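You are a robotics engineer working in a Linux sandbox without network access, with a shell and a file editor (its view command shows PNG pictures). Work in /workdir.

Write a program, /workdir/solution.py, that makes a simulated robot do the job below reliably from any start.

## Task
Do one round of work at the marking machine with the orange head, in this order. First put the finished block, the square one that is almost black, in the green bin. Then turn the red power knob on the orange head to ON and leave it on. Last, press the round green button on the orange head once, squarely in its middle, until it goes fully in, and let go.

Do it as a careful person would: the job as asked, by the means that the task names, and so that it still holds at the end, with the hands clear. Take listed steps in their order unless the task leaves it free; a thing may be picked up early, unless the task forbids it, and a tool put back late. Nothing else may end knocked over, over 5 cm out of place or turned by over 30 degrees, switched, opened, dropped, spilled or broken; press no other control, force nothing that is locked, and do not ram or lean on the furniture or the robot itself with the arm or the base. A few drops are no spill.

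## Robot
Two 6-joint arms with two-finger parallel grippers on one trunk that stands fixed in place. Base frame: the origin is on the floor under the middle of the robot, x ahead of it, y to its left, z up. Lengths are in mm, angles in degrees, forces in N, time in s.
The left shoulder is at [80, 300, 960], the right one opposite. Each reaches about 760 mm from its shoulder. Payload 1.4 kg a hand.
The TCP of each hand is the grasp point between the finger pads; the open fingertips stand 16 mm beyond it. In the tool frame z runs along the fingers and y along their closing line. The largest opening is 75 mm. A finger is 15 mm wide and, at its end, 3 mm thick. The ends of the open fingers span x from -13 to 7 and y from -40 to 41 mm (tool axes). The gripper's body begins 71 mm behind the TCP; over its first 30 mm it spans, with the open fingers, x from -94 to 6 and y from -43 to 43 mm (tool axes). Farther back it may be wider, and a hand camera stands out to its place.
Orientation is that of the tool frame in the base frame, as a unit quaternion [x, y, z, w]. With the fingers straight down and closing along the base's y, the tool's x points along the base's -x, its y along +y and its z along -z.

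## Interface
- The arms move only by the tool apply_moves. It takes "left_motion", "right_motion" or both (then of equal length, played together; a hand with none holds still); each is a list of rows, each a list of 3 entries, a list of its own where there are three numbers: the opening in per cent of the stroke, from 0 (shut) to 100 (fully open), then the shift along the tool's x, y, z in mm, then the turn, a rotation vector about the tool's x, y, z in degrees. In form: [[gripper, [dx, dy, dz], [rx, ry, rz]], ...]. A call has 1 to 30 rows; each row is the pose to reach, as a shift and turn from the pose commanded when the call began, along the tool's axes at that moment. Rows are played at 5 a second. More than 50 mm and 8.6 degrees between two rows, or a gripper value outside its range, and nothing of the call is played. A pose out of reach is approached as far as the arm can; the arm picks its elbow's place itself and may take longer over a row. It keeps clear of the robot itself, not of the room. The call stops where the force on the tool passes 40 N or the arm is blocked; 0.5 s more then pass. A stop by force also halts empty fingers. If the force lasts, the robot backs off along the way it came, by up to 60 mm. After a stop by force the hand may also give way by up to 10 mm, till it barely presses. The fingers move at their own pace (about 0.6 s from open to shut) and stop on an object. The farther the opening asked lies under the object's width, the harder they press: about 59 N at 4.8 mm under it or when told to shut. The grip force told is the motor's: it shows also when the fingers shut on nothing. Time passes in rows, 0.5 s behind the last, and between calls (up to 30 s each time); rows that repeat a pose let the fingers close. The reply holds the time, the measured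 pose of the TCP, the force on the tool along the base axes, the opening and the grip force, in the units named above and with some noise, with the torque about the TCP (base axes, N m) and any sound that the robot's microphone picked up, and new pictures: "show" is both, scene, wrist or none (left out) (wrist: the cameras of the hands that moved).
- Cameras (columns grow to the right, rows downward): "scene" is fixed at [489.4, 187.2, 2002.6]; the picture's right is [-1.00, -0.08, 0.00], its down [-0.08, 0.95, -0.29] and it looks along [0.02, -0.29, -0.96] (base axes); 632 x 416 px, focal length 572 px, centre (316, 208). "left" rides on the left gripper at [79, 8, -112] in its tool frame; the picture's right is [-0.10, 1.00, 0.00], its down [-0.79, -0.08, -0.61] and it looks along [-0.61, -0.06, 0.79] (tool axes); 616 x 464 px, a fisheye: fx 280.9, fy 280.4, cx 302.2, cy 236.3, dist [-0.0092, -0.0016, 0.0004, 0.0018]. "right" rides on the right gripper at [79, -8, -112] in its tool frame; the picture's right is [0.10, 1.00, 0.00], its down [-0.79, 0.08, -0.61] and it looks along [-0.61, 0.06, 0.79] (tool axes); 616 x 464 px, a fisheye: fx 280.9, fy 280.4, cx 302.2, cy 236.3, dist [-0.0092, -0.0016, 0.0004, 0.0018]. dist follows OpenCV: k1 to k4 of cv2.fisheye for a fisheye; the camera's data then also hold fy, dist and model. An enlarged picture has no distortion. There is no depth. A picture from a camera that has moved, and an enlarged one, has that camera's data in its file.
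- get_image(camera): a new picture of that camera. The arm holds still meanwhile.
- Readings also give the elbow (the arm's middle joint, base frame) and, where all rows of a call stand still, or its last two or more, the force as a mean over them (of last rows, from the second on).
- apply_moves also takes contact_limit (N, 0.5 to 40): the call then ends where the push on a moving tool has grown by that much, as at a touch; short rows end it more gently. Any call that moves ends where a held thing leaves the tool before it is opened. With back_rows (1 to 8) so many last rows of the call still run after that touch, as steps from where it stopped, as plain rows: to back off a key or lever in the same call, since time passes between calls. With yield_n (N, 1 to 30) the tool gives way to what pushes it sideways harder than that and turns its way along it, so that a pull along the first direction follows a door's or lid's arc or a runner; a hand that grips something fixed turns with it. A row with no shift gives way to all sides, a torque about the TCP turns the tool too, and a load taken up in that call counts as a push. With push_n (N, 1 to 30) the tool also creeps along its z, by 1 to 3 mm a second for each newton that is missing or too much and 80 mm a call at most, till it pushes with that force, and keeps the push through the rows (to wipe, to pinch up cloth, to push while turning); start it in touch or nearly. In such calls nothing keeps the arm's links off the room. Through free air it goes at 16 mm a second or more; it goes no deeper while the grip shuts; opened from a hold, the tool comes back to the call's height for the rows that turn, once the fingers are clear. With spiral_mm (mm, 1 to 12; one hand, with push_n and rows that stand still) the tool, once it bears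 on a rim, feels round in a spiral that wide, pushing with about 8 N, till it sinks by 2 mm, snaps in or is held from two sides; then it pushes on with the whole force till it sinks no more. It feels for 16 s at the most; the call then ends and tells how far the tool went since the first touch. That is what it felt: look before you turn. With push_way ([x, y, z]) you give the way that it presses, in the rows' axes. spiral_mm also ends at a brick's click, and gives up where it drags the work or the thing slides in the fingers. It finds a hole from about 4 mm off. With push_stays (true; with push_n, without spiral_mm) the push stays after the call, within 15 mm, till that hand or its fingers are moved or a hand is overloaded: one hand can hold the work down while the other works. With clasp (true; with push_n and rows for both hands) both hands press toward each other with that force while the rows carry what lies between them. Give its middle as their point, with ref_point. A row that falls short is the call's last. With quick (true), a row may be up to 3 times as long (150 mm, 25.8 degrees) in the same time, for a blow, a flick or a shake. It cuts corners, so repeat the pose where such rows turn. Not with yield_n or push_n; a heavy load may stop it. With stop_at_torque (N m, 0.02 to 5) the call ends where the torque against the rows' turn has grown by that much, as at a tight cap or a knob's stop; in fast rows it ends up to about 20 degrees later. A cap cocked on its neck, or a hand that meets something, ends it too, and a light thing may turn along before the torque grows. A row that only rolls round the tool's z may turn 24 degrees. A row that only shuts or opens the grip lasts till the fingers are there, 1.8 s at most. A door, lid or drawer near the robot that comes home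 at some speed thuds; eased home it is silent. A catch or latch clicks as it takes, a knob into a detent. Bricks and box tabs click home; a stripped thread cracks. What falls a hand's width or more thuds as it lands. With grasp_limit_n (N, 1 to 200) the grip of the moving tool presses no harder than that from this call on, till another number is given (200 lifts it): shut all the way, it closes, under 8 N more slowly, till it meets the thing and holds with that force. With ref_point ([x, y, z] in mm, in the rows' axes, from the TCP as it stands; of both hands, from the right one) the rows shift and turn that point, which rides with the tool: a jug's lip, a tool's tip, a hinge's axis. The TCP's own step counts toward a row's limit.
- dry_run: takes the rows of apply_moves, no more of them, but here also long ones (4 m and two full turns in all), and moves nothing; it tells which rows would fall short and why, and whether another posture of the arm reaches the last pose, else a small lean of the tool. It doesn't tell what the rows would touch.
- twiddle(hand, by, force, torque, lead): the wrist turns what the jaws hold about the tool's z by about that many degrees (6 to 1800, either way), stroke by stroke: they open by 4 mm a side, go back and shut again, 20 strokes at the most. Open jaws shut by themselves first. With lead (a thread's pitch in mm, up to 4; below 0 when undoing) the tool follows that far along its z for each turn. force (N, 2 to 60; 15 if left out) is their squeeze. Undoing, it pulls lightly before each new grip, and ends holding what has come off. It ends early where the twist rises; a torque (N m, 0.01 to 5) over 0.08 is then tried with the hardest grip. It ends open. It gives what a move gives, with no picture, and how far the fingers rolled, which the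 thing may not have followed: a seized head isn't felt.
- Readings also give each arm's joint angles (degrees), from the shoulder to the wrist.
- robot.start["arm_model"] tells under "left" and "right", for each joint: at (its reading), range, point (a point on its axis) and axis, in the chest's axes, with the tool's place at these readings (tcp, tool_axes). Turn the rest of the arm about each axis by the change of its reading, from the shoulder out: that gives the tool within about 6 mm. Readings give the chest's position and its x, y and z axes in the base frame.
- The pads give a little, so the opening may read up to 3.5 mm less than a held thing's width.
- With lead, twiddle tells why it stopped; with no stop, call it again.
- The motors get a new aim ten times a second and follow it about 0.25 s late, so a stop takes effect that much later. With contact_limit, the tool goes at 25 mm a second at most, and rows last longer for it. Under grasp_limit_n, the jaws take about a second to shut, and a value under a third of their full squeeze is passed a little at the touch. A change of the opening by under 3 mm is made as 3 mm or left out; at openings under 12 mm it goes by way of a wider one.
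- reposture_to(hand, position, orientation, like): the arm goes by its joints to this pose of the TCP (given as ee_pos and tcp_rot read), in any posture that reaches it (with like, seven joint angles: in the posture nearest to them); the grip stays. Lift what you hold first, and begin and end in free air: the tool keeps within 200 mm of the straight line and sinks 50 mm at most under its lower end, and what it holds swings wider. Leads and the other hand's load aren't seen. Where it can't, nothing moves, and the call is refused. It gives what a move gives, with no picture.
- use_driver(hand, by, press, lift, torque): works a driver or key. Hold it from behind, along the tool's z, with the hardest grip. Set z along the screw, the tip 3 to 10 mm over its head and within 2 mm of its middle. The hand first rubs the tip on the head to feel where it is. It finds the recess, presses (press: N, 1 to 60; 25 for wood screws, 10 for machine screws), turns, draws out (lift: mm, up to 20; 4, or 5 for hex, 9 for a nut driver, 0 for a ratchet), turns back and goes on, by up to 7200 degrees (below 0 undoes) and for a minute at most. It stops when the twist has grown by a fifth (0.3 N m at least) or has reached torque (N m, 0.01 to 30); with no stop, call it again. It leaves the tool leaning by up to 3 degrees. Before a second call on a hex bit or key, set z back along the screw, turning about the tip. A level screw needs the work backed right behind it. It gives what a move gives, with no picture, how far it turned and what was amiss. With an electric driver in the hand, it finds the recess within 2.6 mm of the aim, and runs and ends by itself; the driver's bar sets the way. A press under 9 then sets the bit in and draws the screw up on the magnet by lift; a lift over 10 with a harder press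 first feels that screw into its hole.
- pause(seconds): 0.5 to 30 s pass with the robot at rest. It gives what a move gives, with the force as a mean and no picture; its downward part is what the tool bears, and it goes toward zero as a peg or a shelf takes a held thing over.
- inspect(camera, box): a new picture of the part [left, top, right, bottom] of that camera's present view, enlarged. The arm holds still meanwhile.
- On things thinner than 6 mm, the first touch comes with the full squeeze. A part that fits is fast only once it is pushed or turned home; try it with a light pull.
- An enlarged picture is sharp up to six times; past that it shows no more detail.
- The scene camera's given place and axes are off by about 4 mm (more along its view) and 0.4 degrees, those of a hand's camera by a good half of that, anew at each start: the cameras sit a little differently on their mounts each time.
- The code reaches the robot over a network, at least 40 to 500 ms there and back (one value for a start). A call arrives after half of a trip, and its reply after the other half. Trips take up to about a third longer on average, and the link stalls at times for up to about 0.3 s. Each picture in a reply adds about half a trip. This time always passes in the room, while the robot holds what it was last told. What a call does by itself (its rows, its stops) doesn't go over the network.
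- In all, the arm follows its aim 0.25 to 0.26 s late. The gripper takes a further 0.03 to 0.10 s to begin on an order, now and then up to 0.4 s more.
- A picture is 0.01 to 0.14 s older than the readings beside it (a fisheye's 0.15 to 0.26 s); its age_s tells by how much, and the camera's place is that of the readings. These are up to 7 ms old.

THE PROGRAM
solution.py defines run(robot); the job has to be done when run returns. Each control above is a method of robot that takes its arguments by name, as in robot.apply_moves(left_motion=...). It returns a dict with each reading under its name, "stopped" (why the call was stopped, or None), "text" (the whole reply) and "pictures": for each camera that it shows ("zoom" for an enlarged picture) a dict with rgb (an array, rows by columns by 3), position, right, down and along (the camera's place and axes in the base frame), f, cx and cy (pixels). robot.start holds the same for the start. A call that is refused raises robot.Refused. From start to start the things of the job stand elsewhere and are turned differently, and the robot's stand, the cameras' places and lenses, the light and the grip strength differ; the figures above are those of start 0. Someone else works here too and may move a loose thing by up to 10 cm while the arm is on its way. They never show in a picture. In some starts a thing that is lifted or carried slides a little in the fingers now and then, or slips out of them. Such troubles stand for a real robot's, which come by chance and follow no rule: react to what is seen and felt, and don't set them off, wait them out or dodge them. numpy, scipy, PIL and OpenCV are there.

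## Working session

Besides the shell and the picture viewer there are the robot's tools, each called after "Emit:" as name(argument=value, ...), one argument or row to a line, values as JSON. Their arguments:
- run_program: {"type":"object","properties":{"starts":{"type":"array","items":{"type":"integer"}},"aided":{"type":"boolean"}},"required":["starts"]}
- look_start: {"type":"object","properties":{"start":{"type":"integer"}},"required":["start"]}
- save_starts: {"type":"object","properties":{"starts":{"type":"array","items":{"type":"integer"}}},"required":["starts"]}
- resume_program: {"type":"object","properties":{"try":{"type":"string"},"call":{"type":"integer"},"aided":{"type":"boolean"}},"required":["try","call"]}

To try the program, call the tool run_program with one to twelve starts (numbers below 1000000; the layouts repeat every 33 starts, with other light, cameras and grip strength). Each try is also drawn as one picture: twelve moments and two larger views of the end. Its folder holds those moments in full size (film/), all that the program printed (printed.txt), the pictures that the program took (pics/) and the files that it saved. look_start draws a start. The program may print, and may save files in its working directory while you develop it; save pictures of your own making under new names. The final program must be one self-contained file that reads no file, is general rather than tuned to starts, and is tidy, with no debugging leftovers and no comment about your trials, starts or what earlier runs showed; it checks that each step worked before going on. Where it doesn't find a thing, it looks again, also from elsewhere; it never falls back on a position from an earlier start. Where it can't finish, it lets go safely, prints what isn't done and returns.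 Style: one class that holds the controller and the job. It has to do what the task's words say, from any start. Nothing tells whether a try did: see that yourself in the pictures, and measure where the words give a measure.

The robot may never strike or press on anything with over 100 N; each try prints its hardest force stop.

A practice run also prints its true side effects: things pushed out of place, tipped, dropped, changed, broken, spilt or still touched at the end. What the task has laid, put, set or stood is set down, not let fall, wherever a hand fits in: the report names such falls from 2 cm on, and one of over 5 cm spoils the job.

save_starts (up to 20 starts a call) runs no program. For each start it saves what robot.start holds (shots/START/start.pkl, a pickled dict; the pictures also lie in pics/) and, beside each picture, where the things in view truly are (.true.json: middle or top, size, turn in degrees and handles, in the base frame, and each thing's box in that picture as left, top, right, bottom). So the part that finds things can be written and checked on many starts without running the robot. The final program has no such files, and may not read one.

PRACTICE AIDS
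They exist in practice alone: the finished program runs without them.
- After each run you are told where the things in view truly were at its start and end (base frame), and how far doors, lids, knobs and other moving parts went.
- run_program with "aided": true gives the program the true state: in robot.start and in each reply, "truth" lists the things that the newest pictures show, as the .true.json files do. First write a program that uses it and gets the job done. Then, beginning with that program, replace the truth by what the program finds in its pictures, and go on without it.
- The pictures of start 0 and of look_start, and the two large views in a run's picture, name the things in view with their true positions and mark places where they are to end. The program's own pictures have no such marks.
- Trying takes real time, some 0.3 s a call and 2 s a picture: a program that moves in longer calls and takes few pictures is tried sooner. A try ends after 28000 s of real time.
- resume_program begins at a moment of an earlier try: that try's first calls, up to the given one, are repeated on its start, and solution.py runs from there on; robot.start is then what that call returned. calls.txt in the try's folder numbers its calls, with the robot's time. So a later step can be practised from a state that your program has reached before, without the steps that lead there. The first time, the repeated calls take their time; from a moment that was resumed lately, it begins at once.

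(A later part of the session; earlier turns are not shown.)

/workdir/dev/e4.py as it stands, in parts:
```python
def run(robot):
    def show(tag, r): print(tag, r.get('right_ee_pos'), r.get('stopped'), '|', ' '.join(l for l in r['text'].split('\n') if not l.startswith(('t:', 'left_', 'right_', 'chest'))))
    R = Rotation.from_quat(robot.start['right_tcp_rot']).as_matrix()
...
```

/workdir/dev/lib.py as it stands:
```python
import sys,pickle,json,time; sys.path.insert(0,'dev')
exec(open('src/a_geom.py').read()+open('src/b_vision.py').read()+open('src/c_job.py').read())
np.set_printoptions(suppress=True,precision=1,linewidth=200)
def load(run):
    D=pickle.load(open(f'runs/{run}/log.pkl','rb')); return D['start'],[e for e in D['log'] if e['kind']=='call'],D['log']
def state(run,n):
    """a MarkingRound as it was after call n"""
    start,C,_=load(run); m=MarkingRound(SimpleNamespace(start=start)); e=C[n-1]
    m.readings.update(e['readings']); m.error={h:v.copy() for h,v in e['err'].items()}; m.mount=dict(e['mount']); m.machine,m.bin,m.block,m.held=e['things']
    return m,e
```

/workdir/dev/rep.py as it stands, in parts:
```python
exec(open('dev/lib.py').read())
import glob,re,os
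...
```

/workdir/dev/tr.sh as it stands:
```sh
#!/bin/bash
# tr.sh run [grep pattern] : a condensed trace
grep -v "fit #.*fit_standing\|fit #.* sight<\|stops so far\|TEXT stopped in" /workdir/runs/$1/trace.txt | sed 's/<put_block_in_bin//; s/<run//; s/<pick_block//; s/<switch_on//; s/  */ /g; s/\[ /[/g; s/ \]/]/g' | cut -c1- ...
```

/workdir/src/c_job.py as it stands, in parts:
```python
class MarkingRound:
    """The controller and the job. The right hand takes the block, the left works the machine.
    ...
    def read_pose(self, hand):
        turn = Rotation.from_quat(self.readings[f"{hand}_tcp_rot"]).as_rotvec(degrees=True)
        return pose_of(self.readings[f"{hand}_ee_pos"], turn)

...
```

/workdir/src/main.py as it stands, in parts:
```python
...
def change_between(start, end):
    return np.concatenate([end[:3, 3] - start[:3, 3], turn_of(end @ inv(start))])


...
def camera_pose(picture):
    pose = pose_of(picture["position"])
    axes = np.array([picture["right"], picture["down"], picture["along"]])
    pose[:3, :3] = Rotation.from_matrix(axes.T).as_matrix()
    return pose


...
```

Emit:
run_program(
  starts=[13,14,15,17,19,33],
  aided=true,
)

```text
start 13: the program ran to its end; ended at 184 s after 129 calls; force stops 0; side effects: pass bin was pushed out of place; picture: runs/013_start13/film.png
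truly, at the start (base frame, mm): hardened sample middle [554.0, -112.0, 862.0], turned -74.0 degrees; pass bin top [780.0, -170.0, 852.0], turned 90.0 degrees; dot-peen marker power switch middle [656.0, 150.0, 1090.0], turned to 0.0 degrees (shut 0.0, open 90.0); dot-peen marker mark button middle [662.0, 50.0, 1080.0], slid to -0.0 (shut 0.0, open 5.0); annealed sample middle [740.0, -310.0, 862.0], turned 90.0 degrees; dot-peen marker stylus carriage middle [710.0, 100.0, 969.0], slid to 0.0 (shut -16.0, open 16.0); aluminium block middle [730.0, 100.0, 892.0], turned 90.0 degrees; pass bin middle [780.0, -170.0, 895.0], turned 90.0 degrees; anvil wipe middle [780.0, 400.0, 853.0], its own corners [[839.0, 318.0, 851.0], [841.0, 324.0, 853.0], [838.0, 325.0, 854.0], [833.0, 322.0, 856.0]], 27% lying open
truly, at the end (base frame, mm): hardened sample middle [626.0, -183.0, 865.0], turned -90.0 degrees; pass bin top [681.0, -173.0, 852.0], turned 89.0 degrees; dot-peen marker power switch middle [656.0, 150.0, 1090.0], turned to 90.0 degrees (shut 0.0, open 90.0); dot-peen marker mark button middle [662.0, 50.0, 1080.0], slid to -0.0 (shut 0.0, open 5.0); pass bin middle [681.0, -173.0, 895.0], turned 89.0 degrees; dot-peen marker stylus carriage middle [710.0, 100.0, 969.0], slid to 0.4 (shut -16.0, open 16.0); annealed sample middle [740.0, -310.0, 862.0], turned 90.0 degrees; dot-peen marker pin middle [710.0, 100.0, 921.0], slid to 0.5 (shut 0.0, open 7.0)
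truly, parts that move: dot-peen marker power switch turns from 0 (shut) to 90 (open) degrees: 0 at the start, 0 to 90 on the way, 90 at the end; dot-peen marker mark button slides from 0 (shut) to 5 (open) mm: -0 at the start, -0 to 5 on the way, -0 at the end; dot-peen marker stylus carriage slides from -16 (shut) to 16 (open) mm: 0 at the start, -5.6 to 9.5 on the way, 0.4 at the end; hardness tester anvil slides from 0 (shut) to 28 (open) mm: 0 at the start, 0 to 0 on the way, 0 at the end; hardness tester load lever turns from 0 (shut) to 70 (open) degrees: 0 at the start, 0 to 0 on the way, 0 at the end; dot-peen marker pin slides from 0 (shut) to 7 (open) mm: 0 at the start, 0 to 5.4 on the way, 0.5 at the end
Done: put the block in the bin.
Done: turn the power knob to ON.
Done: press the button.

start 14: the program ran to its end; ended at 134 s after 100 calls; force stops 0; side effects: none; picture: runs/013_start14/film.png
truly, at the start (base frame, mm): hardened sample middle [511.0, -113.0, 862.0], turned 33.0 degrees; pass bin top [780.0, -170.0, 852.0], turned 90.0 degrees; dot-peen marker power switch middle [656.0, 150.0, 1090.0], turned to 0.0 degrees (shut 0.0, open 90.0); dot-peen marker mark button middle [662.0, 50.0, 1080.0], slid to -0.0 (shut 0.0, open 5.0); annealed sample middle [740.0, -310.0, 862.0], turned 90.0 degrees; dot-peen marker stylus carriage middle [710.0, 100.0, 969.0], slid to 0.0 (shut -16.0, open 16.0); aluminium block middle [730.0, 100.0, 892.0], turned 90.0 degrees; pass bin middle [780.0, -170.0, 895.0], turned 90.0 degrees; anvil wipe middle [780.0, 400.0, 853.0], its own corners [[839.0, 318.0, 851.0], [841.0, 324.0, 853.0], [838.0, 325.0, 854.0], [833.0, 322.0, 856.0]], 27% lying open
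truly, at the end (base frame, mm): hardened sample middle [736.0, -165.0, 865.0], turned 45.0 degrees; pass bin top [779.0, -170.0, 852.0], turned 90.0 degrees; dot-peen marker power switch middle [656.0, 150.0, 1090.0], turned to 90.0 degrees (shut 0.0, open 90.0); dot-peen marker mark button middle [662.0, 50.0, 1080.0], slid to -0.0 (shut 0.0, open 5.0); annealed sample middle [740.0, -310.0, 862.0], turned 90.0 degrees; dot-peen marker stylus carriage middle [710.0, 100.0, 969.0], slid to 0.4 (shut -16.0, open 16.0); dot-peen marker pin middle [710.0, 100.0, 921.0], slid to 0.5 (shut 0.0, open 7.0); pass bin middle [779.0, -170.0, 895.0], turned 90.0 degrees; hardness tester anvil middle [730.0, -600.0, 987.0], slid to 0.0 (shut 0.0, open 28.0)
truly, parts that move: dot-peen marker power switch turns from 0 (shut) to 90 (open) degrees: 0 at the start, 0 to 90 on the way, 90 at the end; dot-peen marker mark button slides from 0 (shut) to 5 (open) mm: -0 at the start, -0 to 5 on the way, -0 at the end; dot-peen marker stylus carriage slides from -16 (shut) to 16 (open) mm: 0 at the start, -5.9 to 9.5 on the way, 0.4 at the end; hardness tester anvil slides from 0 (shut) to 28 (open) mm: 0 at the start, 0 to 0 on the way, 0 at the end; dot-peen marker pin slides from 0 (shut) to 7 (open) mm: 0 at the start, 0 to 6.1 on the way, 0.5 at the end; hardness tester load lever turns from 0 (shut) to 70 (open) degrees: 0 at the start, 0 to 0 on the way, 0 at the end
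Done: put the block in the bin.
Done: turn the power knob to ON.
Done: press the button.

start 15: the program ran to its end; ended at 146 s after 122 calls; force stops 0; side effects: none; picture: runs/013_start15/film.png
truly, at the start (base frame, mm): hardened sample middle [520.0, -189.0, 862.0], turned -37.0 degrees; pass bin top [780.0, -170.0, 852.0], turned 90.0 degrees; dot-peen marker power switch middle [656.0, 150.0, 1090.0], turned to 0.0 degrees (shut 0.0, open 90.0); dot-peen marker mark button middle [662.0, 50.0, 1080.0], slid to -0.0 (shut 0.0, open 5.0); annealed sample middle [740.0, -310.0, 862.0], turned 90.0 degrees; dot-peen marker stylus carriage middle [710.0, 100.0, 969.0], slid to 0.0 (shut -16.0, open 16.0); pass bin middle [780.0, -170.0, 895.0], turned 90.0 degrees; aluminium block middle [730.0, 100.0, 892.0], turned 90.0 degrees; anvil wipe middle [780.0, 400.0, 853.0], its own corners [[839.0, 318.0, 851.0], [841.0, 324.0, 853.0], [838.0, 325.0, 854.0], [833.0, 322.0, 856.0]], 27% lying open
truly, at the end (base frame, mm): hardened sample middle [731.0, -181.0, 865.0], turned 1.0 degrees; pass bin top [780.0, -170.0, 852.0], turned 90.0 degrees; dot-peen marker power switch middle [656.0, 150.0, 1090.0], turned to 90.0 degrees (shut 0.0, open 90.0); dot-peen marker mark button middle [662.0, 50.0, 1080.0], slid to -0.0 (shut 0.0, open 5.0); dot-peen marker stylus carriage middle [710.0, 100.0, 969.0], slid to 0.4 (shut -16.0, open 16.0); annealed sample middle [740.0, -310.0, 862.0], turned 90.0 degrees; dot-peen marker pin middle [710.0, 100.0, 921.0], slid to 0.5 (shut 0.0, open 7.0); anvil wipe middle [780.0, 400.0, 853.0], its own corners [[839.0, 318.0, 851.0], [841.0, 324.0, 853.0], [838.0, 325.0, 854.0], [833.0, 322.0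, 856.0]], 27% lying open; aluminium block middle [730.0, 100.0, 892.0], turned 90.0 degrees; hardness tester anvil middle [730.0, -600.0, 987.0], slid to 0.0 (shut 0.0, open 28.0); pass bin middle [780.0, -170.0, 895.0], turned 90.0 degrees
truly, parts that move: dot-peen marker power switch turns from 0 (shut) to 90 (open) degrees: 0 at the start, 0 to 90 on the way, 90 at the end; dot-peen marker mark button slides from 0 (shut) to 5 (open) mm: -0 at the start, -0 to 5 on the way, -0 at the end; dot-peen marker stylus carriage slides from -16 (shut) to 16 (open) mm: 0 at the start, -6.1 to 9.5 on the way, 0.4 at the end; hardness tester anvil slides from 0 (shut) to 28 (open) mm: 0 at the start, 0 to 0 on the way, 0 at the end; dot-peen marker pin slides from 0 (shut) to 7 (open) mm: 0 at the start, 0 to 2.6 on the way, 0.5 at the end; hardness tester load lever turns from 0 (shut) to 70 (open) degrees: 0 at the start, 0 to 0 on the way, 0 at the end
Done: put the block in the bin.
Done: turn the power knob to ON.
Done: press the button.

start 17: the program ran to its end; ended at 114 s after 87 calls; force stops 0; side effects: none; picture: runs/013_start17/film.png
truly, at the start (base frame, mm): hardened sample middle [523.0, -132.0, 862.0], turned 179.0 degrees; pass bin top [780.0, -170.0, 852.0], turned 90.0 degrees; dot-peen marker power switch middle [656.0, 150.0, 1090.0], turned to 0.0 degrees (shut 0.0, open 90.0); dot-peen marker mark button middle [662.0, 50.0, 1080.0], slid to -0.0 (shut 0.0, open 5.0); annealed sample middle [740.0, -310.0, 862.0], turned 90.0 degrees; dot-peen marker stylus carriage middle [710.0, 100.0, 969.0], slid to 0.0 (shut -16.0, open 16.0); aluminium block middle [730.0, 100.0, 892.0], turned 90.0 degrees; pass bin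 middle [780.0, -170.0, 895.0], turned 90.0 degrees; anvil wipe middle [780.0, 400.0, 853.0], its own corners [[839.0, 318.0, 851.0], [841.0, 324.0, 853.0], [838.0, 325.0, 854.0], [833.0, 322.0, 856.0]], 27% lying open
truly, at the end (base frame, mm): hardened sample middle [729.0, -181.0, 865.0], turned 180.0 degrees; pass bin top [780.0, -170.0, 852.0], turned 90.0 degrees; dot-peen marker power switch middle [656.0, 150.0, 1090.0], turned to 90.0 degrees (shut 0.0, open 90.0); dot-peen marker mark button middle [662.0, 50.0, 1080.0], slid to -0.0 (shut 0.0, open 5.0); annealed sample middle [740.0, -310.0, 862.0], turned 90.0 degrees; dot-peen marker stylus carriage middle [710.0, 100.0, 969.0], slid to 0.4 (shut -16.0, open 16.0); dot-peen marker pin middle [710.0, 100.0, 921.0], slid to 0.5 (shut 0.0, open 7.0); hardness tester anvil middle [730.0, -600.0, 987.0], slid to 0.0 (shut 0.0, open 28.0); pass bin middle [780.0, -170.0, 895.0], turned 90.0 degrees; aluminium block middle [730.0, 100.0, 892.0], turned 90.0 degrees
truly, parts that move: dot-peen marker power switch turns from 0 (shut) to 90 (open) degrees: 0 at the start, 0 to 90 on the way, 90 at the end; dot-peen marker mark button slides from 0 (shut) to 5 (open) mm: -0 at the start, -0 to 5 on the way, -0 at the end; dot-peen marker stylus carriage slides from -16 (shut) to 16 (open) mm: 0 at the start, -6.4 to 9.5 on the way, 0.4 at the end; hardness tester anvil slides from 0 (shut) to 28 (open) mm: 0 at the start, 0 to 0 on the way, 0 at the end; dot-peen marker pin slides from 0 (shut) to 7 (open) mm: 0 at the start, 0 to 4.4 on the way, 0.5 at the end; hardness tester load lever turns from 0 (shut) to 70 (open) degrees: 0 at the start, 0 to 0 on the way, 0 at the end
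Done: put the block in the bin.
Done: turn the power knob to ON.
Done: press the button.

start 19: the program ran to its end; ended at 121 s after 91 calls; force stops 0; side effects: none; picture: runs/013_start19/film.png
truly, at the start (base frame, mm): hardened sample middle [530.0, -288.0, 862.0], turned -7.0 degrees; pass bin top [780.0, -220.0, 852.0], turned 90.0 degrees; dot-peen marker power switch middle [656.0, 100.0, 1090.0], turned to 0.0 degrees (shut 0.0, open 90.0); dot-peen marker mark button middle [662.0, 0.0, 1080.0], slid to -0.0 (shut 0.0, open 5.0); anvil wipe middle [780.0, 350.0, 853.0], its own corners [[839.0, 268.0, 851.0], [841.0, 274.0, 853.0], [838.0, 275.0, 854.0], [833.0, 272.0, 856.0]], 27% lying open; dot-peen marker stylus carriage middle [710.0, 50.0, 969.0], slid to 0.0 (shut -16.0, open 16.0); aluminium block middle [730.0, 50.0, 892.0], turned 90.0 degrees; demagnetiser power switch middle [616.0, 690.0, 898.0], turned to 0.0 degrees (shut 0.0, open 90.0); hardness tester anvil middle [730.0, -650.0, 987.0], slid to 0.0 (shut 0.0, open 28.0)
truly, at the end (base frame, mm): hardened sample middle [724.0, -227.0, 865.0], turned 1.0 degrees; pass bin top [780.0, -220.0, 852.0], turned 90.0 degrees; dot-peen marker power switch middle [656.0, 100.0, 1090.0], turned to 89.6 degrees (shut 0.0, open 90.0); dot-peen marker mark button middle [662.0, 0.0, 1080.0], slid to -0.0 (shut 0.0, open 5.0); annealed sample middle [740.0, -360.0, 862.0], turned 90.0 degrees; pass bin middle [780.0, -220.0, 895.0], turned 90.0 degrees; anvil wipe middle [780.0, 350.0, 853.0], its own corners [[839.0, 268.0, 851.0], [841.0, 274.0, 853.0], [838.0, 275.0, 854.0], [833.0, 272.0, 856.0]], 27% lying open; dot-peen marker stylus carriage middle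 [710.0, 50.0, 969.0], slid to 0.4 (shut -16.0, open 16.0); dot-peen marker pin middle [710.0, 50.0, 921.0], slid to 0.5 (shut 0.0, open 7.0); demagnetiser power switch middle [616.0, 690.0, 898.0], turned to 0.0 degrees (shut 0.0, open 90.0)
truly, parts that move: dot-peen marker power switch turns from 0 (shut) to 90 (open) degrees: 0 at the start, 0 to 90 on the way, 89.6 at the end; dot-peen marker mark button slides from 0 (shut) to 5 (open) mm: -0 at the start, -0 to 5 on the way, -0 at the end; dot-peen marker stylus carriage slides from -16 (shut) to 16 (open) mm: 0 at the start, -5.5 to 9.5 on the way, 0.4 at the end; demagnetiser power switch turns from 0 (shut) to 90 (open) degrees: 0 at the start, 0 to 0 on the way, 0 at the end; hardness tester anvil slides from 0 (shut) to 28 (open) mm: 0 at the start, 0 to 0 on the way, 0 at the end; hardness tester load lever turns from 0 (shut) to 70 (open) degrees: 0 at the start, 0 to 0 on the way, 0 at the end; dot-peen marker pin slides from 0 (shut) to 7 (open) mm: 0 at the start, 0 to 4.7 on the way, 0.5 at the end
Done: put the block in the bin.
Done: turn the power knob to ON.
Done: press the button.

start 33: the program ran to its end; ended at 127 s after 87 calls; force stops 0; side effects: none; picture: runs/013_start33/film.png
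truly, at the start (base frame, mm): hardened sample middle [573.0, -299.0, 862.0], turned -173.0 degrees; pass bin top [780.0, -220.0, 852.0], turned 90.0 degrees; dot-peen marker power switch middle [656.0, 100.0, 1090.0], turned to 0.0 degrees (shut 0.0, open 90.0); dot-peen marker mark button middle [662.0, 0.0, 1080.0], slid to -0.0 (shut 0.0, open 5.0); annealed sample middle [740.0, -360.0, 862.0], turned 90.0 degrees; pass bin middle [780.0, -220.0, 895.0], turned 90.0 degrees; anvil wipe middle [780.0, 350.0, 853.0], its own corners [[839.0, 268.0, 851.0], [841.0, 274.0, 853.0], [838.0, 275.0, 854.0], [833.0, 272.0, 856.0]], 27% lying open; dot-peen marker stylus carriage middle [710.0, 50.0, 969.0], slid to 0.0 (shut -16.0, open 16.0); aluminium block middle [730.0, 50.0, 892.0], turned 90.0 degrees; demagnetiser power switch middle [616.0, 690.0, 898.0], turned to 0.0 degrees (shut 0.0, open 90.0)
truly, at the end (base frame, mm): hardened sample middle [725.0, -231.0, 865.0], turned 180.0 degrees; pass bin top [780.0, -220.0, 852.0], turned 90.0 degrees; dot-peen marker power switch middle [656.0, 100.0, 1090.0], turned to 90.0 degrees (shut 0.0, open 90.0); dot-peen marker mark button middle [662.0, 0.0, 1080.0], slid to -0.0 (shut 0.0, open 5.0); annealed sample middle [740.0, -360.0, 862.0], turned 90.0 degrees; pass bin middle [780.0, -220.0, 895.0], turned 90.0 degrees; dot-peen marker stylus carriage middle [710.0, 50.0, 969.0], slid to 0.4 (shut -16.0, open 16.0); anvil wipe middle [780.0, 350.0, 853.0], its own corners [[839.0, 268.0, 851.0], [841.0, 274.0, 853.0], [838.0, 275.0, 854.0], [833.0, 272.0, 856.0]], 27% lying open; dot-peen marker pin middle [710.0, 50.0, 921.0], slid to 0.5 (shut 0.0, open 7.0); demagnetiser power switch middle [616.0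, 690.0, 898.0], turned to 0.0 degrees (shut 0.0, open 90.0)
truly, parts that move: dot-peen marker power switch turns from 0 (shut) to 90 (open) degrees: 0 at the start, 0 to 90 on the way, 90 at the end; dot-peen marker mark button slides from 0 (shut) to 5 (open) mm: -0 at the start, -0 to 5 on the way, -0 at the end; dot-peen marker stylus carriage slides from -16 (shut) to 16 (open) mm: 0 at the start, -5.9 to 9.5 on the way, 0.4 at the end; demagnetiser power switch turns from 0 (shut) to 90 (open) degrees: 0 at the start, 0 to 0 on the way, 0 at the end; hardness tester anvil slides from 0 (shut) to 28 (open) mm: 0 at the start, 0 to 0 on the way, 0 at the end; hardness tester load lever turns from 0 (shut) to 70 (open) degrees: 0 at the start, 0 to 0 on the way, 0 at the end; dot-peen marker pin slides from 0 (shut) to 7 (open) mm: 0 at the start, 0 to 5.7 on the way, 0.5 at the end
Done: put the block in the bin.
Done: turn the power knob to ON.
Done: press the button.
```

```bash
cd /workdir && python3 dev/rep.py 013 | sed 's/  */ /g; s/\[ /[/g'; dev/tr.sh 013_start13 | grep -v "fit #" | sed -n '/plan_way_in/,/knob_angle/p' | cut -c1-150 | head -70
```

```text
013_start13 t184 appr 1 low ['-0'] knob ['1.89', '85.21', '86.07'] F23 inbin T pre[-3.4 -0.4 -1. ] in[4.2 0.5 -2.7] tilt4.9 stages2 pressmoves13
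 M:75 mnt:80,84 B:63,65,67 K:59,44,26,94 sB:30,79,86 sK:83,86,87 held:95,95,96 sP:54,56,63
013_start14 t134 appr 2 low ['9'] knob ['0.94', '87.13', '86.58'] F26 inbin FT pre[-3.4 -0.4 0.9] in[4.9 0.4 -0.8] tilt4.4 stages2 pressmoves13
 M:94 mnt:83,86 B:77,80,82 K:100,97,97,97 sB:81,83,88 sK:25,93,94 held:96,97 sP:63,63,67
013_start15 t146 appr 3 low ['86', '1'] knob ['1.06', '86.03', '86.08'] F31 inbin FFT pre[-4.7 -1.6 -0. ] in[4.2 -1.2 0.9] tilt3.3 stages2 pressmoves13
 M:85 mnt:83,86 B:88,88,89 K:85,97,92,99 sB:59,75,82 sK:0,88,93 held:95,98 sP:57,60,64
013_start17 t114 appr 1 low ['1'] knob ['1.45', '86.41', '85.68'] F22 inbin T pre[-5. -0.5 0.5] in[5.4 0.2 -0.4] tilt3.9 stages2 pressmoves13
 M:86 mnt:71,83 B:86,90 K:94,97 sB:83,86,91 sK:93,95,97 held:97,100 sP:62,66,68
013_start19 t121 appr 1 low ['3'] knob ['0.37', '85.37', '85.01'] F26 inbin T pre[-3.8 -0.2 -1. ] in[5. 0.4 -2.5] tilt5.0 stages2 pressmoves14
 M:86 mnt:86,89 B:92,94,94 K:89,96 sB:75,78,79 sK:88,90,94 held:96,100 sP:49,58,59
013_start33 t127 appr 1 low ['0'] knob ['1.43', '85.61', '85.52'] F28 inbin T pre[-4.3 -0.5 -0.5] in[4.1 -0. -0.9] tilt4.7 stages2 pressmoves13
 M:81 mnt:85,94 B:67,68 K:81,92 sB:64,82,84 sK:85,89,89 held:92,93 sP:55,59,59
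 plan_way_in [743.6 -181. 883.8] tilt 60 h-0 S 512 lowest 12 centre fall 21 room 5 held [0.7 0. 6.6] 0.6s
#32 t36.2 carry<carry_to_bin r to [549.2 -114.6 996.8] miss [8.4 2.4 14.2 0.4 -1.6 0.1] lead [10.6 4.3 21.2] F [3. 0. -2.] g 49.8
#33 t37.7 carry<carry_to_bin r to [549.2 -114.6 996.8] miss [-0.5 -1.1 -10.9 -0.5 1.2 -0.1] lead [11.1 5.4 32.1] F [-10. -4. -9.] g 49.8
#34 t40.0 carry<carry_to_bin r to [610.6 -180.5 996.8] miss [-6.1 5.3 -18.9 -1.8 2.6 1.4] lead [17.1 0.1 51.1] F [6. 2. -5.] g 49.8
#35 t41.3 carry<carry_to_bin r to [610.6 -180.5 996.8] miss [-2.1 -0.8 -8.6 -0.7 1.1 -0.2] lead [19.2 0.9 59.7] F [-2. 1. -7.] g 49.8
 sight 0.88 error [-6.2 3.8 7. -0.6 -3.2 -0.5] at [604.2 -181.5 990.9]
 plan_way_in [743.3 -181. 883.9] tilt 60 h-0 S 512 lowest 12 centre fall 21 room 5 held [0.5 -0.1 7.4] 0.6s
#37 t44.9 carry<carry_to_bin r to [711.7 -180.9 991.9] miss [1.8 0.5 -7.5 0.8 0.6 -1.] lead [15. 0. 67.2] F [10. 2. -2.] g 49.8
 sight 0.79 error [-8.6 5.7 41.3 0.3 -8.1 -0.5] at [711.2 -178.5 1018.6]
 plan_way_in [742.5 -181. 884.5] tilt 64 h-0 S 512 lowest 12 centre fall 22 room 5 held [0.4 -0.2 7.5] 0.6s
#39 t47.4 set_down r to [718.3 -180.9 992.5] miss [3.6 1.7 21.3 0.7 -2.4 0.4] lead [14.9 -1.1 45.9] F [3. 1. -2.] g 49.8
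#40 t48.8 set_down r to [718.3 -180.9 992.5] miss [1.8 0.8 2.2 0.3 -0.5 0.4] lead [15.8 -1.4 43.6] F [1. 1. -2.] g 49.8
#41 t50.5 set_down r to [733.6 -181. 938.5] miss [-0.5 0.3 1.4 -0.1 0.4 -0.1] lead [18.8 -1.2 42.2] F [4. 2. -2.] g 49.8
#42 t51.8 set_down r to [738.8 -181. 911.5] miss [0.5 0.1 -1.7 -0.2 -0. 0.] lead [20.5 -0.9 43.9] F [-6. -1. -4.] g 49.8
#43 t53.1 set_down r to [742.5 -181. 884.5] miss [3.1 1. 24.8 0.1 -1.5 -0.] lead [18.4 -1.8 19.] F [4. 2. 4.] g 49.8
#44 t54.4 set_down r to [742.5 -181. 884.5] miss [3.6 1.5 23.1 0.3 -1.3 0.3] lead [16.7 -2.9 -4.1] F [2. 1. 8.] g 49.8
#45 t56.7 set_down r to [716. -181.3 1002.5] miss [5.2 -3.1 -67.6 -0.8 3.5 -0.3] lead [17.2 1.1 63.5] F [7. 2. -6.] g 49.8
#46 t58.6 set_down r to [716. -181.3 1002.5] miss [-2.6 -2.8 0.2 -0.1 0.6 -0.3] lead [12.7 2.7 63.3] F [6. 1. -4.] g 49.8
 plan_way_in [742.5 -181. 884.5] tilt 64 h-0 S 512 lowest 12 centre fall 22 room 5 held [0.4 -0.2 7.5] 0.7s
#47 t61.6 carry<carry_to_bin r to [618.3 -180.6 997.5] miss [4.4 -4. 19.8 0.5 -3.8 -0.8] lead [8.3 6.6 43.4] F [-2. -1. -8.] g 49.8
#48 t63.0 carry<carry_to_bin r to [618.3 -180.6 997.5] miss [-10.2 0.3 5.8 -0.4 1.7 0.3] lead [18.4 6.3 37.6] F [-5. -3. -5.] g 49.8
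#49 t64.1 carry<carry_to_bin r to [618.3 -180.6 997.5] miss [-2.7 0.8 -2.7 -0.1 1. 0.4] lead [21.1 5.4 40.3] F [-7. -2. -7.] g 49.8
 sight 0.00 error [-8.6 5.7 41.3 0.3 -8.1 -0.5] at [615.7 -179.7 994.9]
 sight 0.00 error [-8.6 5.7 41.3 0.3 -8.1 -0.5] at [615.7 -179.7 994.9]
 find_bin [715.9 -171.1 857.3] h-1.2
 plan_way_in [656.4 -179.8 880.8] tilt 42 h-1 S 512 lowest 0 centre fall 3 room 7 held [0.4 -0.1 7.5] 0.6s
#53 t69.1 carry<carry_to_bin r to [514.2 -176.7 1005.8] miss [6.6 -0.3 5.5 -0.6 -1.7 -0.7] lead [14.5 5.7 34.8] F [3. -0. -6.] g 49.8
 sight 0.90 error [5.6 5.1 17. -0.7 -4.1 -0.7] at [535. -177.6 987.]
 plan_way_in [657.3 -179.8 878.5] tilt 36 h-1 S 512 lowest 0 centre fall 0 room 9 held [0.1 -0.1 7.6] 0.7s
#55 t72.3 carry<carry_to_bin r to [607.6 -178.7 998.5] miss [-3.4 3.6 -0.1 0.4 0.4 -0.7] lead [15.7 1.7 35.] F [12. 4. 1.] g 49.8
 sight 0.87 error [13.8 8.4 40. 0.1 -7.9 -0.5] at [612.4 -171.8 1021.4]
 plan_way_in [654.7 -179.8 878.6] tilt 36 h-1 S 512 lowest 0 centre fall 0 room 11 held [0.3 -0. 7.4] 0.7s
#57 t74.9 set_down r to [610.2 -178.8 998.6] miss [2.8 1.3 7.3 0.8 -1.7 0.4] lead [13.4 0.4 27.6] F [0. 1. -4.] g 49.8
#58 t76.0 set_down r to [610.2 -178.8 998.6] miss [-0.8 -0.2 2.9 0.3 -0.4 0.2] lead [12.5 0.2 24.7] F [4. 1. -4.] g 49.8
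#59 t77.7 set_down r to [628.6 -179.2 959.6] miss [-3.7 0.3 5.2 -0.1 0.2 0.2] lead [16.7 0. 19.5] F [-5. 0. -4.] g 49.8
#60 t79.0 set_down r to [628.6 -179.2 959.6] miss [0.9 1. 0.1 -0.1 0.1 0.2] lead [15.6 -1.1 19.4] F [-5. -1. -4.] g 49.8
#61 t80.3 set_down r to [639. -179.4 932.6] miss [0.8 0.4 -5.3 -0.1 0.4 -0.3] lead [17.2 -1. 24.7] F [-1. -0. -4.] g 49.8
#62 t81.4 set_down r to [639. -179.4 932.6] miss [1.2 0.3 -5.7 -0.1 0.2 0.] lead [16.7 -1.2 30.4] F [-3. -0. -6.] g 49.8
#63 t82.5 set_down r to [639. -179.4 932.6] miss [0.7 -1.2 -5. -0.2 0.2 -0.2] lead [16.1 -0.1 35.4] F [-3. -1. -7.] g 49.8
#64 t83.9 set_down r to [647.6 -179.6 905.6] miss [2.6 0.7 18.3 0.5 -1.7 -0.1] lead [14.7 -0.6 17.] F [-3. -0. -2.] g 49.8
#65 t85.2 set_down r to [647.6 -179.6 905.6] miss [3.3 0. 0.2 0.3 -0.7 -0.1] lead [12.3 -0.4 16.8] F [-2. -0. -3.] g 49.8
#66 t86.5 set_down r to [654.7 -179.8 878.6] miss [10. 2.7 24.4 0.9 -3.5 0.1] lead [2.9 -3. -7.6] F [3. 2. 3.] g 49.8
#67 t87.8 set_down r to [654.7 -179.8 878.6] miss [11.8 2.9 23.2 0.7 -3.8 -0.] lead [-8.5 -5.8 -30.8] F [-10. -2. 5.] g 49.8
#68 t89.1 set_down r to [654.7 -179.8 878.6] miss [8. 1.8 16.5 0.4 -2. 0.4] lead [-16.7 -7.6 -47.3] F [1. 0. 11.] g 49.8
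#69 t91.8 set_down r to [606.2 -179.7 1008.6] miss [-10.6 -7.1 -74. -1.8 9.5 -0.4] lead [6.7 2.2 26.7] F [12. 2. -2.] g 49.8
#70 t93.8 set_down r to [606.2 -179.7 1008.6] miss [-5.9 -1.5 1.3 -0.4 0.9 0.2] lead [8.5 2.8 25.3] F [8. 2. -3.] g 49.8
 plan_way_in [654.7 -179.8 878.6] tilt 36 h-1 S 512 lowest 0 centre fall 0 room 11 held [0.3 -0. 7.4] 0.7s
#71 t96.7 carry<carry_to_bin r to [510.2 -176.6 1003.6] miss [-8.2 -1.8 -6.1 -0.7 1.5 0.3] lead [16.6 4.7 31.4] F [-3. -1. -8.] g 49.8
#72 t97.9 carry<carry_to_bin r to [510.2 -176.6 1003.6] miss [1.4 0.9 6.8 0.1 -0.8 0.3] lead [15.2 3.8 24.6] F [1. 0. -5.] g 49.8
 sight 0.91 error [29.4 7.9 16.4 -0.7 -4.1 -0.5] at [527.3 -176.3 986.8]
 plan_way_in [649.7 -179.7 878.6] tilt 36 h-1 S 482 lowest 0 centre fall 0 room 8 held [0.1 -0.2 7.4] 0.7s
#74 t101.1 carry<carry_to_bin r to [595.9 -178.5 998.6] miss [-2.4 2.3 1.5 -0.1 -0.5 -0.7] lead [14.8 0.9 23.2] F [-7. -1. -8.] g 49.8
 sight 0.92 error [28.5 9.1 16.9 -0.8 -4. -0.4] at [592.6 -175. 1000.5]
 plan_way_in [658.3 -179.8 879.4] tilt 38 h-1 S 482 lowest 0 centre fall 1 room 9 held [0.1 0. 7.5] 0.6s
#76 t103.3 set_down r to [605.5 -178.7 999.4] miss [-4.8 -0.8 -0.7 0. 0.9 0.1] lead [17.1 1.1 23.9] F [-4. -1. -6.] g 49.8
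#77 t105.0 set_down r to [627.2 -179.2 960.4] miss [-0.7 -0.1 -0.1 0.1 0. -0.] lead [18.2 1.3 24.] F [-10. -1. -6.] g 49.8
#78 t106.3 set_down r to [639.5 -179.4 933.4] miss [0.5 -0.7 0.7 0.2 -0.1 -0.3] lead [17.8 2. 23.3] F [-8. -1. -6.] g 49.8
#79 t107.7 set_down r to [649.8 -179.7 906.4] miss [1. 0.8 0.2 0.1 -0.6 0.3] lead [17.7 1.4 23.1] F [-0. 2. -3.] g 49.8
#80 t109.0 set_down r to [658.3 -179.8 879.4] miss [-2. 0.2 0.5 0.1 0.2 0.3] lead [19.2 1.1 22.7] F [-2. -0. -4.] g 49.8
#81 t110.1 set_down r to [658.3 -179.8 876.4] miss [-0.6 0.5 3. 0. 0. 0.1] lead [19.5 0.5 19.7] F [-6. -1. -2.] g 49.8
#82 t111.2 set_down r to [658.3 -179.8 876.4] miss [0.7 0.4 2.9 0.1 -0.1 0.1] lead [19.1 0.1 16.8] F [-8. -1. -2.] g 49.8
 PART at [663.5 -179.5 873.3] lowest -0 gap 49.8
 TEXT right hand out of reach, approached as far as the arm can: row 1 (row 1: the arm can't take that pose from this posture; short by 0.0 mm and 6.0
 TEXT right hand out of reach, approached as far as the arm can: row 10 (row 10: the arm can't take that pose from this posture; short by 6.0 mm and 0
#84 t115.9 set_down r to [605.5 -178.7 1009.4] miss [29.2 -2.9 5. -0.1 0.9 0.1] lead [19.1 0.1 16.8] F [3. -0. -1.] g 59.7
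#85 t118.8 travel<go_to_lookout r to [390. -330. 1040.] miss [-1.8 1. 24.3 -0.3 0.4 -0.5] lead [20.9 -0.9 -7.5] F [-4. 2. -5.] g 59.7
#86 t120.1 travel<go_to_lookout r to [390. -330. 1040.] miss [-3.3 0.1 1.2 0.1 0.2 -0.1] lead [24.1 -1.1 -8.6] F [0. 2. -1.] g 59.7
 find_bin [685.1 -174.1 843.6] h-0.9
 sees_block_in_bin True
#91 t125.4 travel<go_to_lookout l to [397.5 299.6 985.6] miss [-0.8 -0.3 -4.4 0.1 0.7 -0.1] lead [0.9 0.4 4.3] F [-1. 1. -2.] g 74.9
```

```bash
cd /workdir && grep -E "fit #(36|38|54|56|75) " runs/013_start13/trace.txt | sed 's/  */ /g'; python3 dev/show.py 013_start13 tmp/a.png 2 1 36 38 56 75
```

```text
 fit #36 sight_held_block<sight_bin<carry_to_bin dark 0.96 [-0.3 -0.1 0.8 0.4 0.4 0.2]
 fit #36 sight<sight_bin<carry_to_bin green 0.88 [-4.4 -0.2 2.8 -0.1 1. -0.3]
 fit #38 sight_held_block<sight_bin<carry_to_bin dark 0.98 [-0. -0. 0. 0.1 0. 0.1]
 fit #38 sight<sight_bin<carry_to_bin green 0.00 [0. 0. 0. 0. 0. 0.]
 fit #38 sight<sight_bin<carry_to_bin green 0.79 [-2.4 1.9 34.2 0.8 -4.9 0. ]
 fit #54 sight_held_block<sight_bin<carry_to_bin dark 0.99 [-0.2 -0. 0.1 -0.1 0.1 0.1]
 fit #54 sight<sight_bin<carry_to_bin green 0.41 [ 14.7 -4. -12.5 -1.2 3.3 2.1]
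 fit #54 sight<sight_bin<carry_to_bin green 0.90 [ 14.2 -0.6 -24.3 -1. 4. -0.2]
 fit #56 sight_held_block<sight_bin<carry_to_bin dark 0.97 [ 0.2 0.1 -0.1 0. -0. -0.2]
 fit #56 sight<sight_bin<carry_to_bin green 0.23 [ 3.6 2.6 13.9 -1.5 -2.7 -0.8]
 fit #56 sight<sight_bin<carry_to_bin green 0.87 [ 8.2 3.4 23. 0.8 -3.8 0.3]
 fit #75 sight_held_block<sight_bin<carry_to_bin dark 0.96 [-0. 0.2 0.1 -0.3 -0.1 -0.4]
 fit #75 sight<sight_bin<carry_to_bin green 0.92 [-0.8 1.2 0.4 -0.1 0.1 0.1]
```

View /workdir/tmp/a.png

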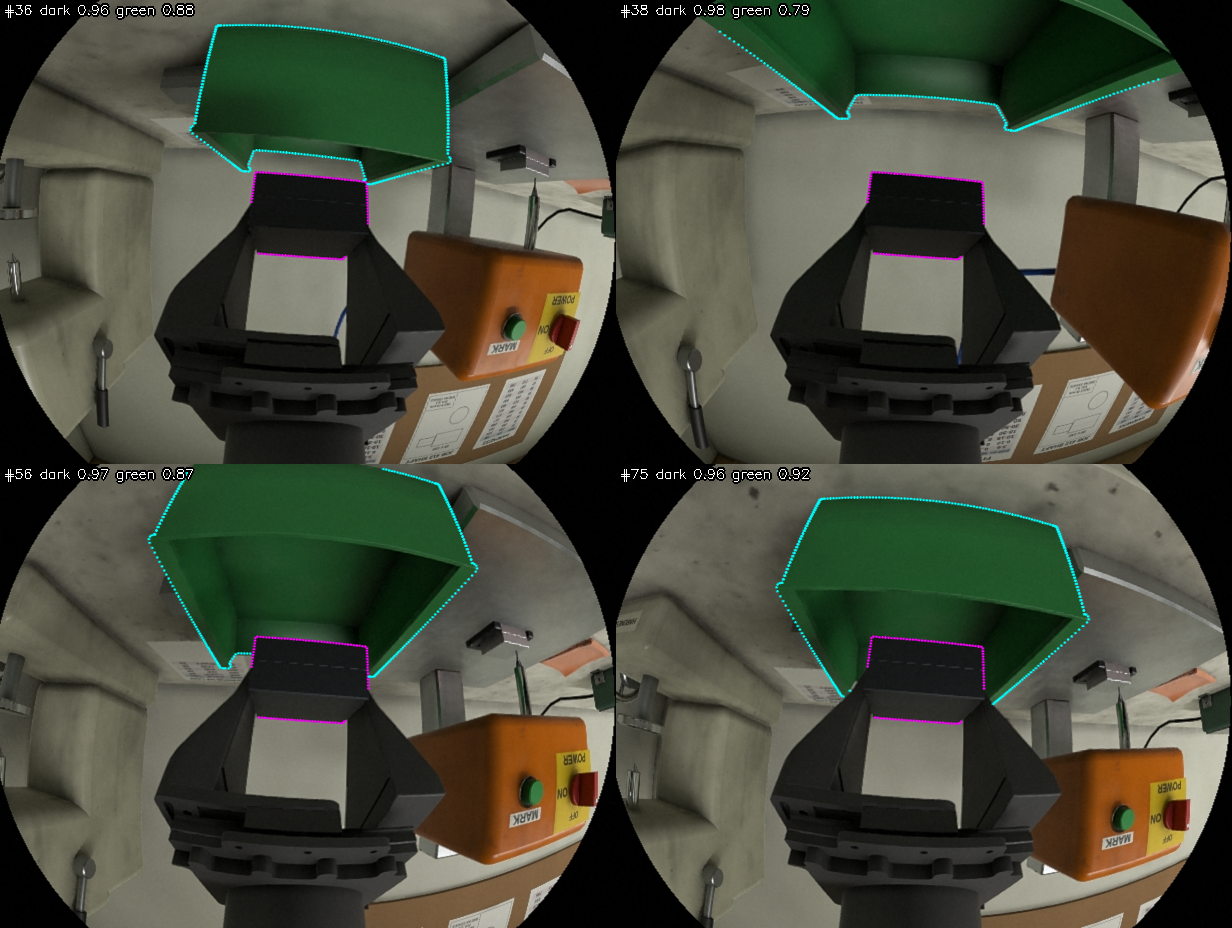

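```bash
cd /workdir && cat > dev/t1.py <<'E'
exec(open('dev/lib.py').read())
import glob
start,C,L=load('013_start13')
for n in (35,36,37,38,39,55,56,57):
    e=C[n-1]; r=e['reply']; print(n,e['control'],r.get('t'),r.get('right_ee_pos'),r.get('right_joint angles'),[k for k in r if k not in('text',)][:6])
    for c,p in r['pictures'].items():
        m,_=state('013_start13',n); nominal=inv(MarkingRound(SimpleNamespace(start=start)).read_pose('right'))@camera_pose(start['pictures']['right'])
        print('     pic',c,p.get('age_s'),change_between(m.read_pose('right'),camera_pose(p)@inv(nominal)))
print(C[37]['reply']['text'])
for run in sorted(glob.glob('runs/01[013]*')):
    start,C,L=load(run[5:]); m=MarkingRound(SimpleNamespace(start=start)); nom=dict(m.mount); out=[]
    for n,e in enumerate(C):
        m.readings.update(e['readings'])
        for p in e['reply']['pictures'].values():
            h=e['args'].get('camera')
            if h in nom:
                d=change_between(m.read_pose(h),camera_pose(p)@inv(nom[h]))
                if norm(d[:3])>1: out.append('%d%s:%s'%(n+1,h[0],d[[0,1,2,4]]))
    print(run[5:],' '.join(out))
E
python3 dev/t1.py | sed 's/  */ /g; s/\[ /[/g' | cut -c1-260
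```

```text
35 apply_moves 41.3 [610.4, -185.3, 983.9] [14.8, 28.2, 0.0, 83.1, 14.8, 102.4, 8.5] ['stopped', 't', 'left_ee_pos', 'left_tcp_rot', 'left_force', 'left_ft_torque']
36 get_image None None None ['stopped', 'taken', 'truth', 'pictures']
 pic right 0.182 [-0.6 -0.2 1.5 -0. -0. -0.1]
37 apply_moves 44.9 [719.8, -184.2, 977.3] [11.8, 61.4, 0.0, 28.2, 34.6, 99.7, 8.2] ['stopped', 't', 'left_ee_pos', 'left_tcp_rot', 'left_force', 'left_ft_torque']
38 get_image None None None ['stopped', 'taken', 'truth', 'pictures']
 pic right 0.194 [-1.4 -0.4 1.4 -0. 0.1 -0.1]
39 apply_moves 47.4 [730.6, -184.9, 972.6] [11.5, 62.8, 0.0, 28.0, 31.3, 98.9, 6.2] ['stopped', 't', 'left_ee_pos', 'left_tcp_rot', 'left_force', 'left_ft_torque']
55 apply_moves 72.3 [598.6, -180.2, 981.4] [13.6, 52.7, 0.0, 30.2, 66.4, 96.9, 13.3] ['stopped', 't', 'left_ee_pos', 'left_tcp_rot', 'left_force', 'left_ft_torque']
56 get_image None None None ['stopped', 'taken', 'truth', 'pictures']
 pic right 0.182 [1.2 -0.2 1. 0. -0.2 -0.1]
57 apply_moves 74.9 [599.2, -185.9, 965.9] [12.8, 53.5, 0.0, 31.9, 65.5, 96.1, 11.9] ['stopped', 't', 'left_ee_pos', 'left_tcp_rot', 'left_force', 'left_ft_torque']
taken
010_start10 15r:[-0.8 0.4 0.6 -0.2] 21r:[-0.5 0.5 0.8 -0.1] 29r:[-0.3 -0. 1. -0.1]
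010_start12 10r:[1.1 1.1 0.4 -0.1] 11r:[1.1 1.1 0.4 -0.1] 13r:[1.2 0.8 0.5 0. ] 15r:[1.1 1. 1.1 -0. ] 19r:[1.1 0.9 0.6 -0. ] 22r:[1.1 1.2 0.6 0. ]
010_start16 73l:[1. 0.4 -0.6 -0.1] 77l:[0.8 0.4 -1.3 -0.1] 80l:[0.8 0.3 -0.9 -0. ] 88l:[0.7 0.3 -1.1 0.1] 92l:[0.7 0.4 -1. 0. ] 99l:[1.6 1.3 -0.8 0. ] 103l:[0.8 0.1 -1.1 -0. ] 107l:[0.6 0.6 -1. -0.1] 111l:[0.8 0.1 -1. -0.1]
010_start18 10r:[0.9 -0.9 -0.6 -0. ] 11r:[0.9 -0.9 -0.5 -0.1] 15r:[0.6 -0.5 -1.6 0.1] 21r:[0.8 -0.3 -0.8 -0. ] 39r:[0.9 0.3 -1.5 -0. ] 40r:[0.9 0.3 -1.3 -0. ] 46r:[0.6 0.3 -0.8 -0.1] 66r:[0.6 0.2 -0.7 -0.1] 69r:[0.9 -0.3 -0.8 -0.1]
010_start5 52r:[-0.5 -0.1 -1.7 0.2] 68l:[-0.2 0.8 -0.7 0.1] 70l:[0.9 -0.2 -0.5 0. ] 74l:[0.7 -0.6 -0.6 0.1] 77l:[0.9 -0.3 -0.7 0.1] 85l:[0.8 -0.2 -0.7 0. ] 89l:[0.9 -0.3 -0.5 0.1] 92l:[0.8 -0.1 -0.7 0.1] 95l:[0.9 0.1 -0.6 0.1] 99l:[1. 0.2 -0.5 0. ] 103l:[0.8 -
010_start6 70l:[-0.5 -0. 0.9 0. ] 88l:[-0.2 0.3 1.1 -0.1] 91l:[-0.3 0.2 1.3 0. ] 98l:[-0.6 0.2 0.8 -0. ] 102l:[-0.4 -0.1 0.9 -0.1]
010_start7 
010_start9 30r:[0.9 -0.7 -0.5 0.1] 31r:[0.9 -0.7 -0.5 0.1] 36r:[0.8 -0.7 -0.6 -0. ] 38r:[0.7 -0.6 -0.9 -0. ] 54r:[0.7 -0.5 -0.6 -0. ] 55r:[0.7 -0.5 -0.6 -0. ] 58r:[0.8 -0.4 -0.6 -0. ] 63r:[1. -0.4 -0.7 0. ] 65r:[0.8 -0.4 -0.5 -0. ] 83r:[0.8 -0.6 -0.2 0.1] 85r:
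011_start10 16r:[-0.9 0.4 0.7 -0. ] 21r:[-0.9 0.5 0.5 -0. ]
011_start11 
011_start12 10r:[1.1 1.2 0.4 -0. ] 11r:[1.1 1.2 0.4 -0. ] 13r:[1.3 0.8 0.5 0. ] 22r:[1. 0.9 0.4 0. ] 23r:[1. 0.9 0.4 0. ] 26r:[1.3 0.8 0.3 0.1] 29r:[1.5 0.9 0.5 0. ] 31r:[1.3 0.9 0.4 -0. ] 33r:[1.4 1. 0.3 0. ] 64l:[-1.3 -0.3 1.4 0.1] 70l:[-1. 0.1 1. -0. ] 73l:
011_start7 55l:[0.9 -0.2 -0.9 0.1] 56l:[0.8 -0.1 -1. 0.1] 79l:[0.9 0.5 -0.7 -0. ] 92l:[0.9 0.2 -0.7 0.1]
011_start8 13r:[1.4 0.9 0.3 -0. ] 14r:[1.4 0.9 0.3 -0. ] 16r:[1.5 1. 0.4 0. ] 18r:[1.3 1. 0.5 -0.1] 21r:[1. 1. 0.4 -0.1] 25r:[1.3 1.2 0.5 -0.1] 60l:[-1.3 -0.5 0.8 -0. ] 64l:[-1.3 -0.6 0.9 -0. ] 67l:[-1.3 -0.2 0.8 -0.1] 75l:[-1.2 -0.2 0.4 -0. ] 79l:[-1. -0.5 1.
011_start9 
013_start13 12r:[0.2 0. 1.1 0. ] 13r:[0.3 0. 1.1 0. ] 18r:[0. -0.4 1.3 0. ] 25r:[0.5 -0.7 0.9 0. ] 36r:[-0.6 -0.2 1.5 -0. ] 38r:[-1.4 -0.4 1.4 0.1] 50r:[-0.4 0.6 1.3 0.1] 56r:[1.2 -0.2 1. -0.2] 73r:[-0.2 -0.2 1.2 0.1] 116l:[-1. -0.1 0.5 -0. ] 128l:[-0.7 -0.1 0
013_start14 10r:[1.3 -0.1 -0.5 -0.1] 11r:[1.3 -0.1 -0.5 -0.1] 13r:[1.1 0. 0.1 -0.1] 21r:[1.2 -0. 0.2 -0.1] 22r:[1.2 -0. 0.2 -0.1] 24r:[1.7 0.8 -0.1 -0.2] 27r:[1. -0. -0.2 -0.1] 29r:[1.4 -0.1 -0.4 -0.1] 31r:[1.1 -0.2 0. -0.2] 41r:[0.9 0.2 1.8 -0.2] 65l:[-1. 0. 
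013_start15 10r:[0.5 -0.9 -1.1 0. ] 11r:[0.5 -0.9 -1. 0. ] 13r:[0.1 -0.8 -0.9 0.1] 22r:[0.9 0.4 -0.5 -0.2] 23r:[0.9 0.5 -0.4 -0.2] 25r:[0.9 0.3 -0.4 -0.1] 28r:[0.7 0.6 -0.6 -0.1] 30r:[0.8 0.2 -0.7 -0. ] 64r:[0.9 -0.2 -1. -0. ] 87l:[0.8 0.5 -0.6 -0. ] 91l:[0.7 
013_start17 51l:[-1.1 0.1 -0.1 -0.1] 55l:[-1.1 0.1 0.4 0. ] 58l:[-1. 0.4 0.3 -0.1] 67l:[-1.1 0.1 0.3 -0. ] 77l:[-0.9 -0. 0.5 0. ] 82l:[-1. -0.2 0.3 -0. ] 86l:[-1.3 0. 0.3 -0. ]
013_start19 28r:[-0.4 0.1 1. -0. ] 30r:[-0.1 0.2 -8.2 0.9] 57l:[-0.8 -0.1 1.1 -0.1] 61l:[-0.9 0.1 0.8 -0. ] 64l:[-0.9 -0. 1. -0.1] 71l:[-0.8 0. 1.1 -0. ] 75l:[-1.2 -0.1 1.4 -0.1] 78l:[-1.1 0.2 1.3 -0.1] 81l:[-1.3 0.1 1.2 -0.1] 86l:[-1. -0.3 1.3 -0. ] 90l:[-0.8
013_start33 29r:[-0.2 0.4 1.2 0. ] 31r:[0.3 -0. 2.2 -0.1] 54l:[-0.6 0.1 0.9 0.1] 57l:[-0.7 0.2 0.7 0.1] 60l:[-0.8 0.2 0.7 0. ] 67l:[-0.6 0.5 0.6 0. ] 71l:[-0.7 0.4 0.7 0. ] 77l:[-0.9 0.5 0.8 0. ] 86l:[-0.7 0.4 1. -0. ]
```

```bash
cd /workdir && cat > solution.py <<'E'
import pickle
def run(robot):
    L=[robot.start]
    for i in range(4): L.append(robot.get_image(camera="right"))
    L.append(robot.pause(seconds=1.5)); L.append(robot.get_image(camera="right"))
    L.append(robot.apply_moves(right_motion=[[0,[10,0,0],[0,0,0]]]*2)); L.append(robot.get_image(camera="right")); L.append(robot.get_image(camera="right"))
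    pickle.dump(L,open('seq.pkl','wb'))
E
sed -n 33,42p runs/013_start13/calls.txt | cut -c1-200
```

```text
33 37.7 s apply_moves
34 40.0 s apply_moves
35 41.3 s apply_moves
36 41.5 s get_image
37 44.9 s apply_moves
38 45.1 s get_image
39 47.4 s apply_moves
40 48.8 s apply_moves
41 50.5 s apply_moves
42 51.8 s apply_moves
```

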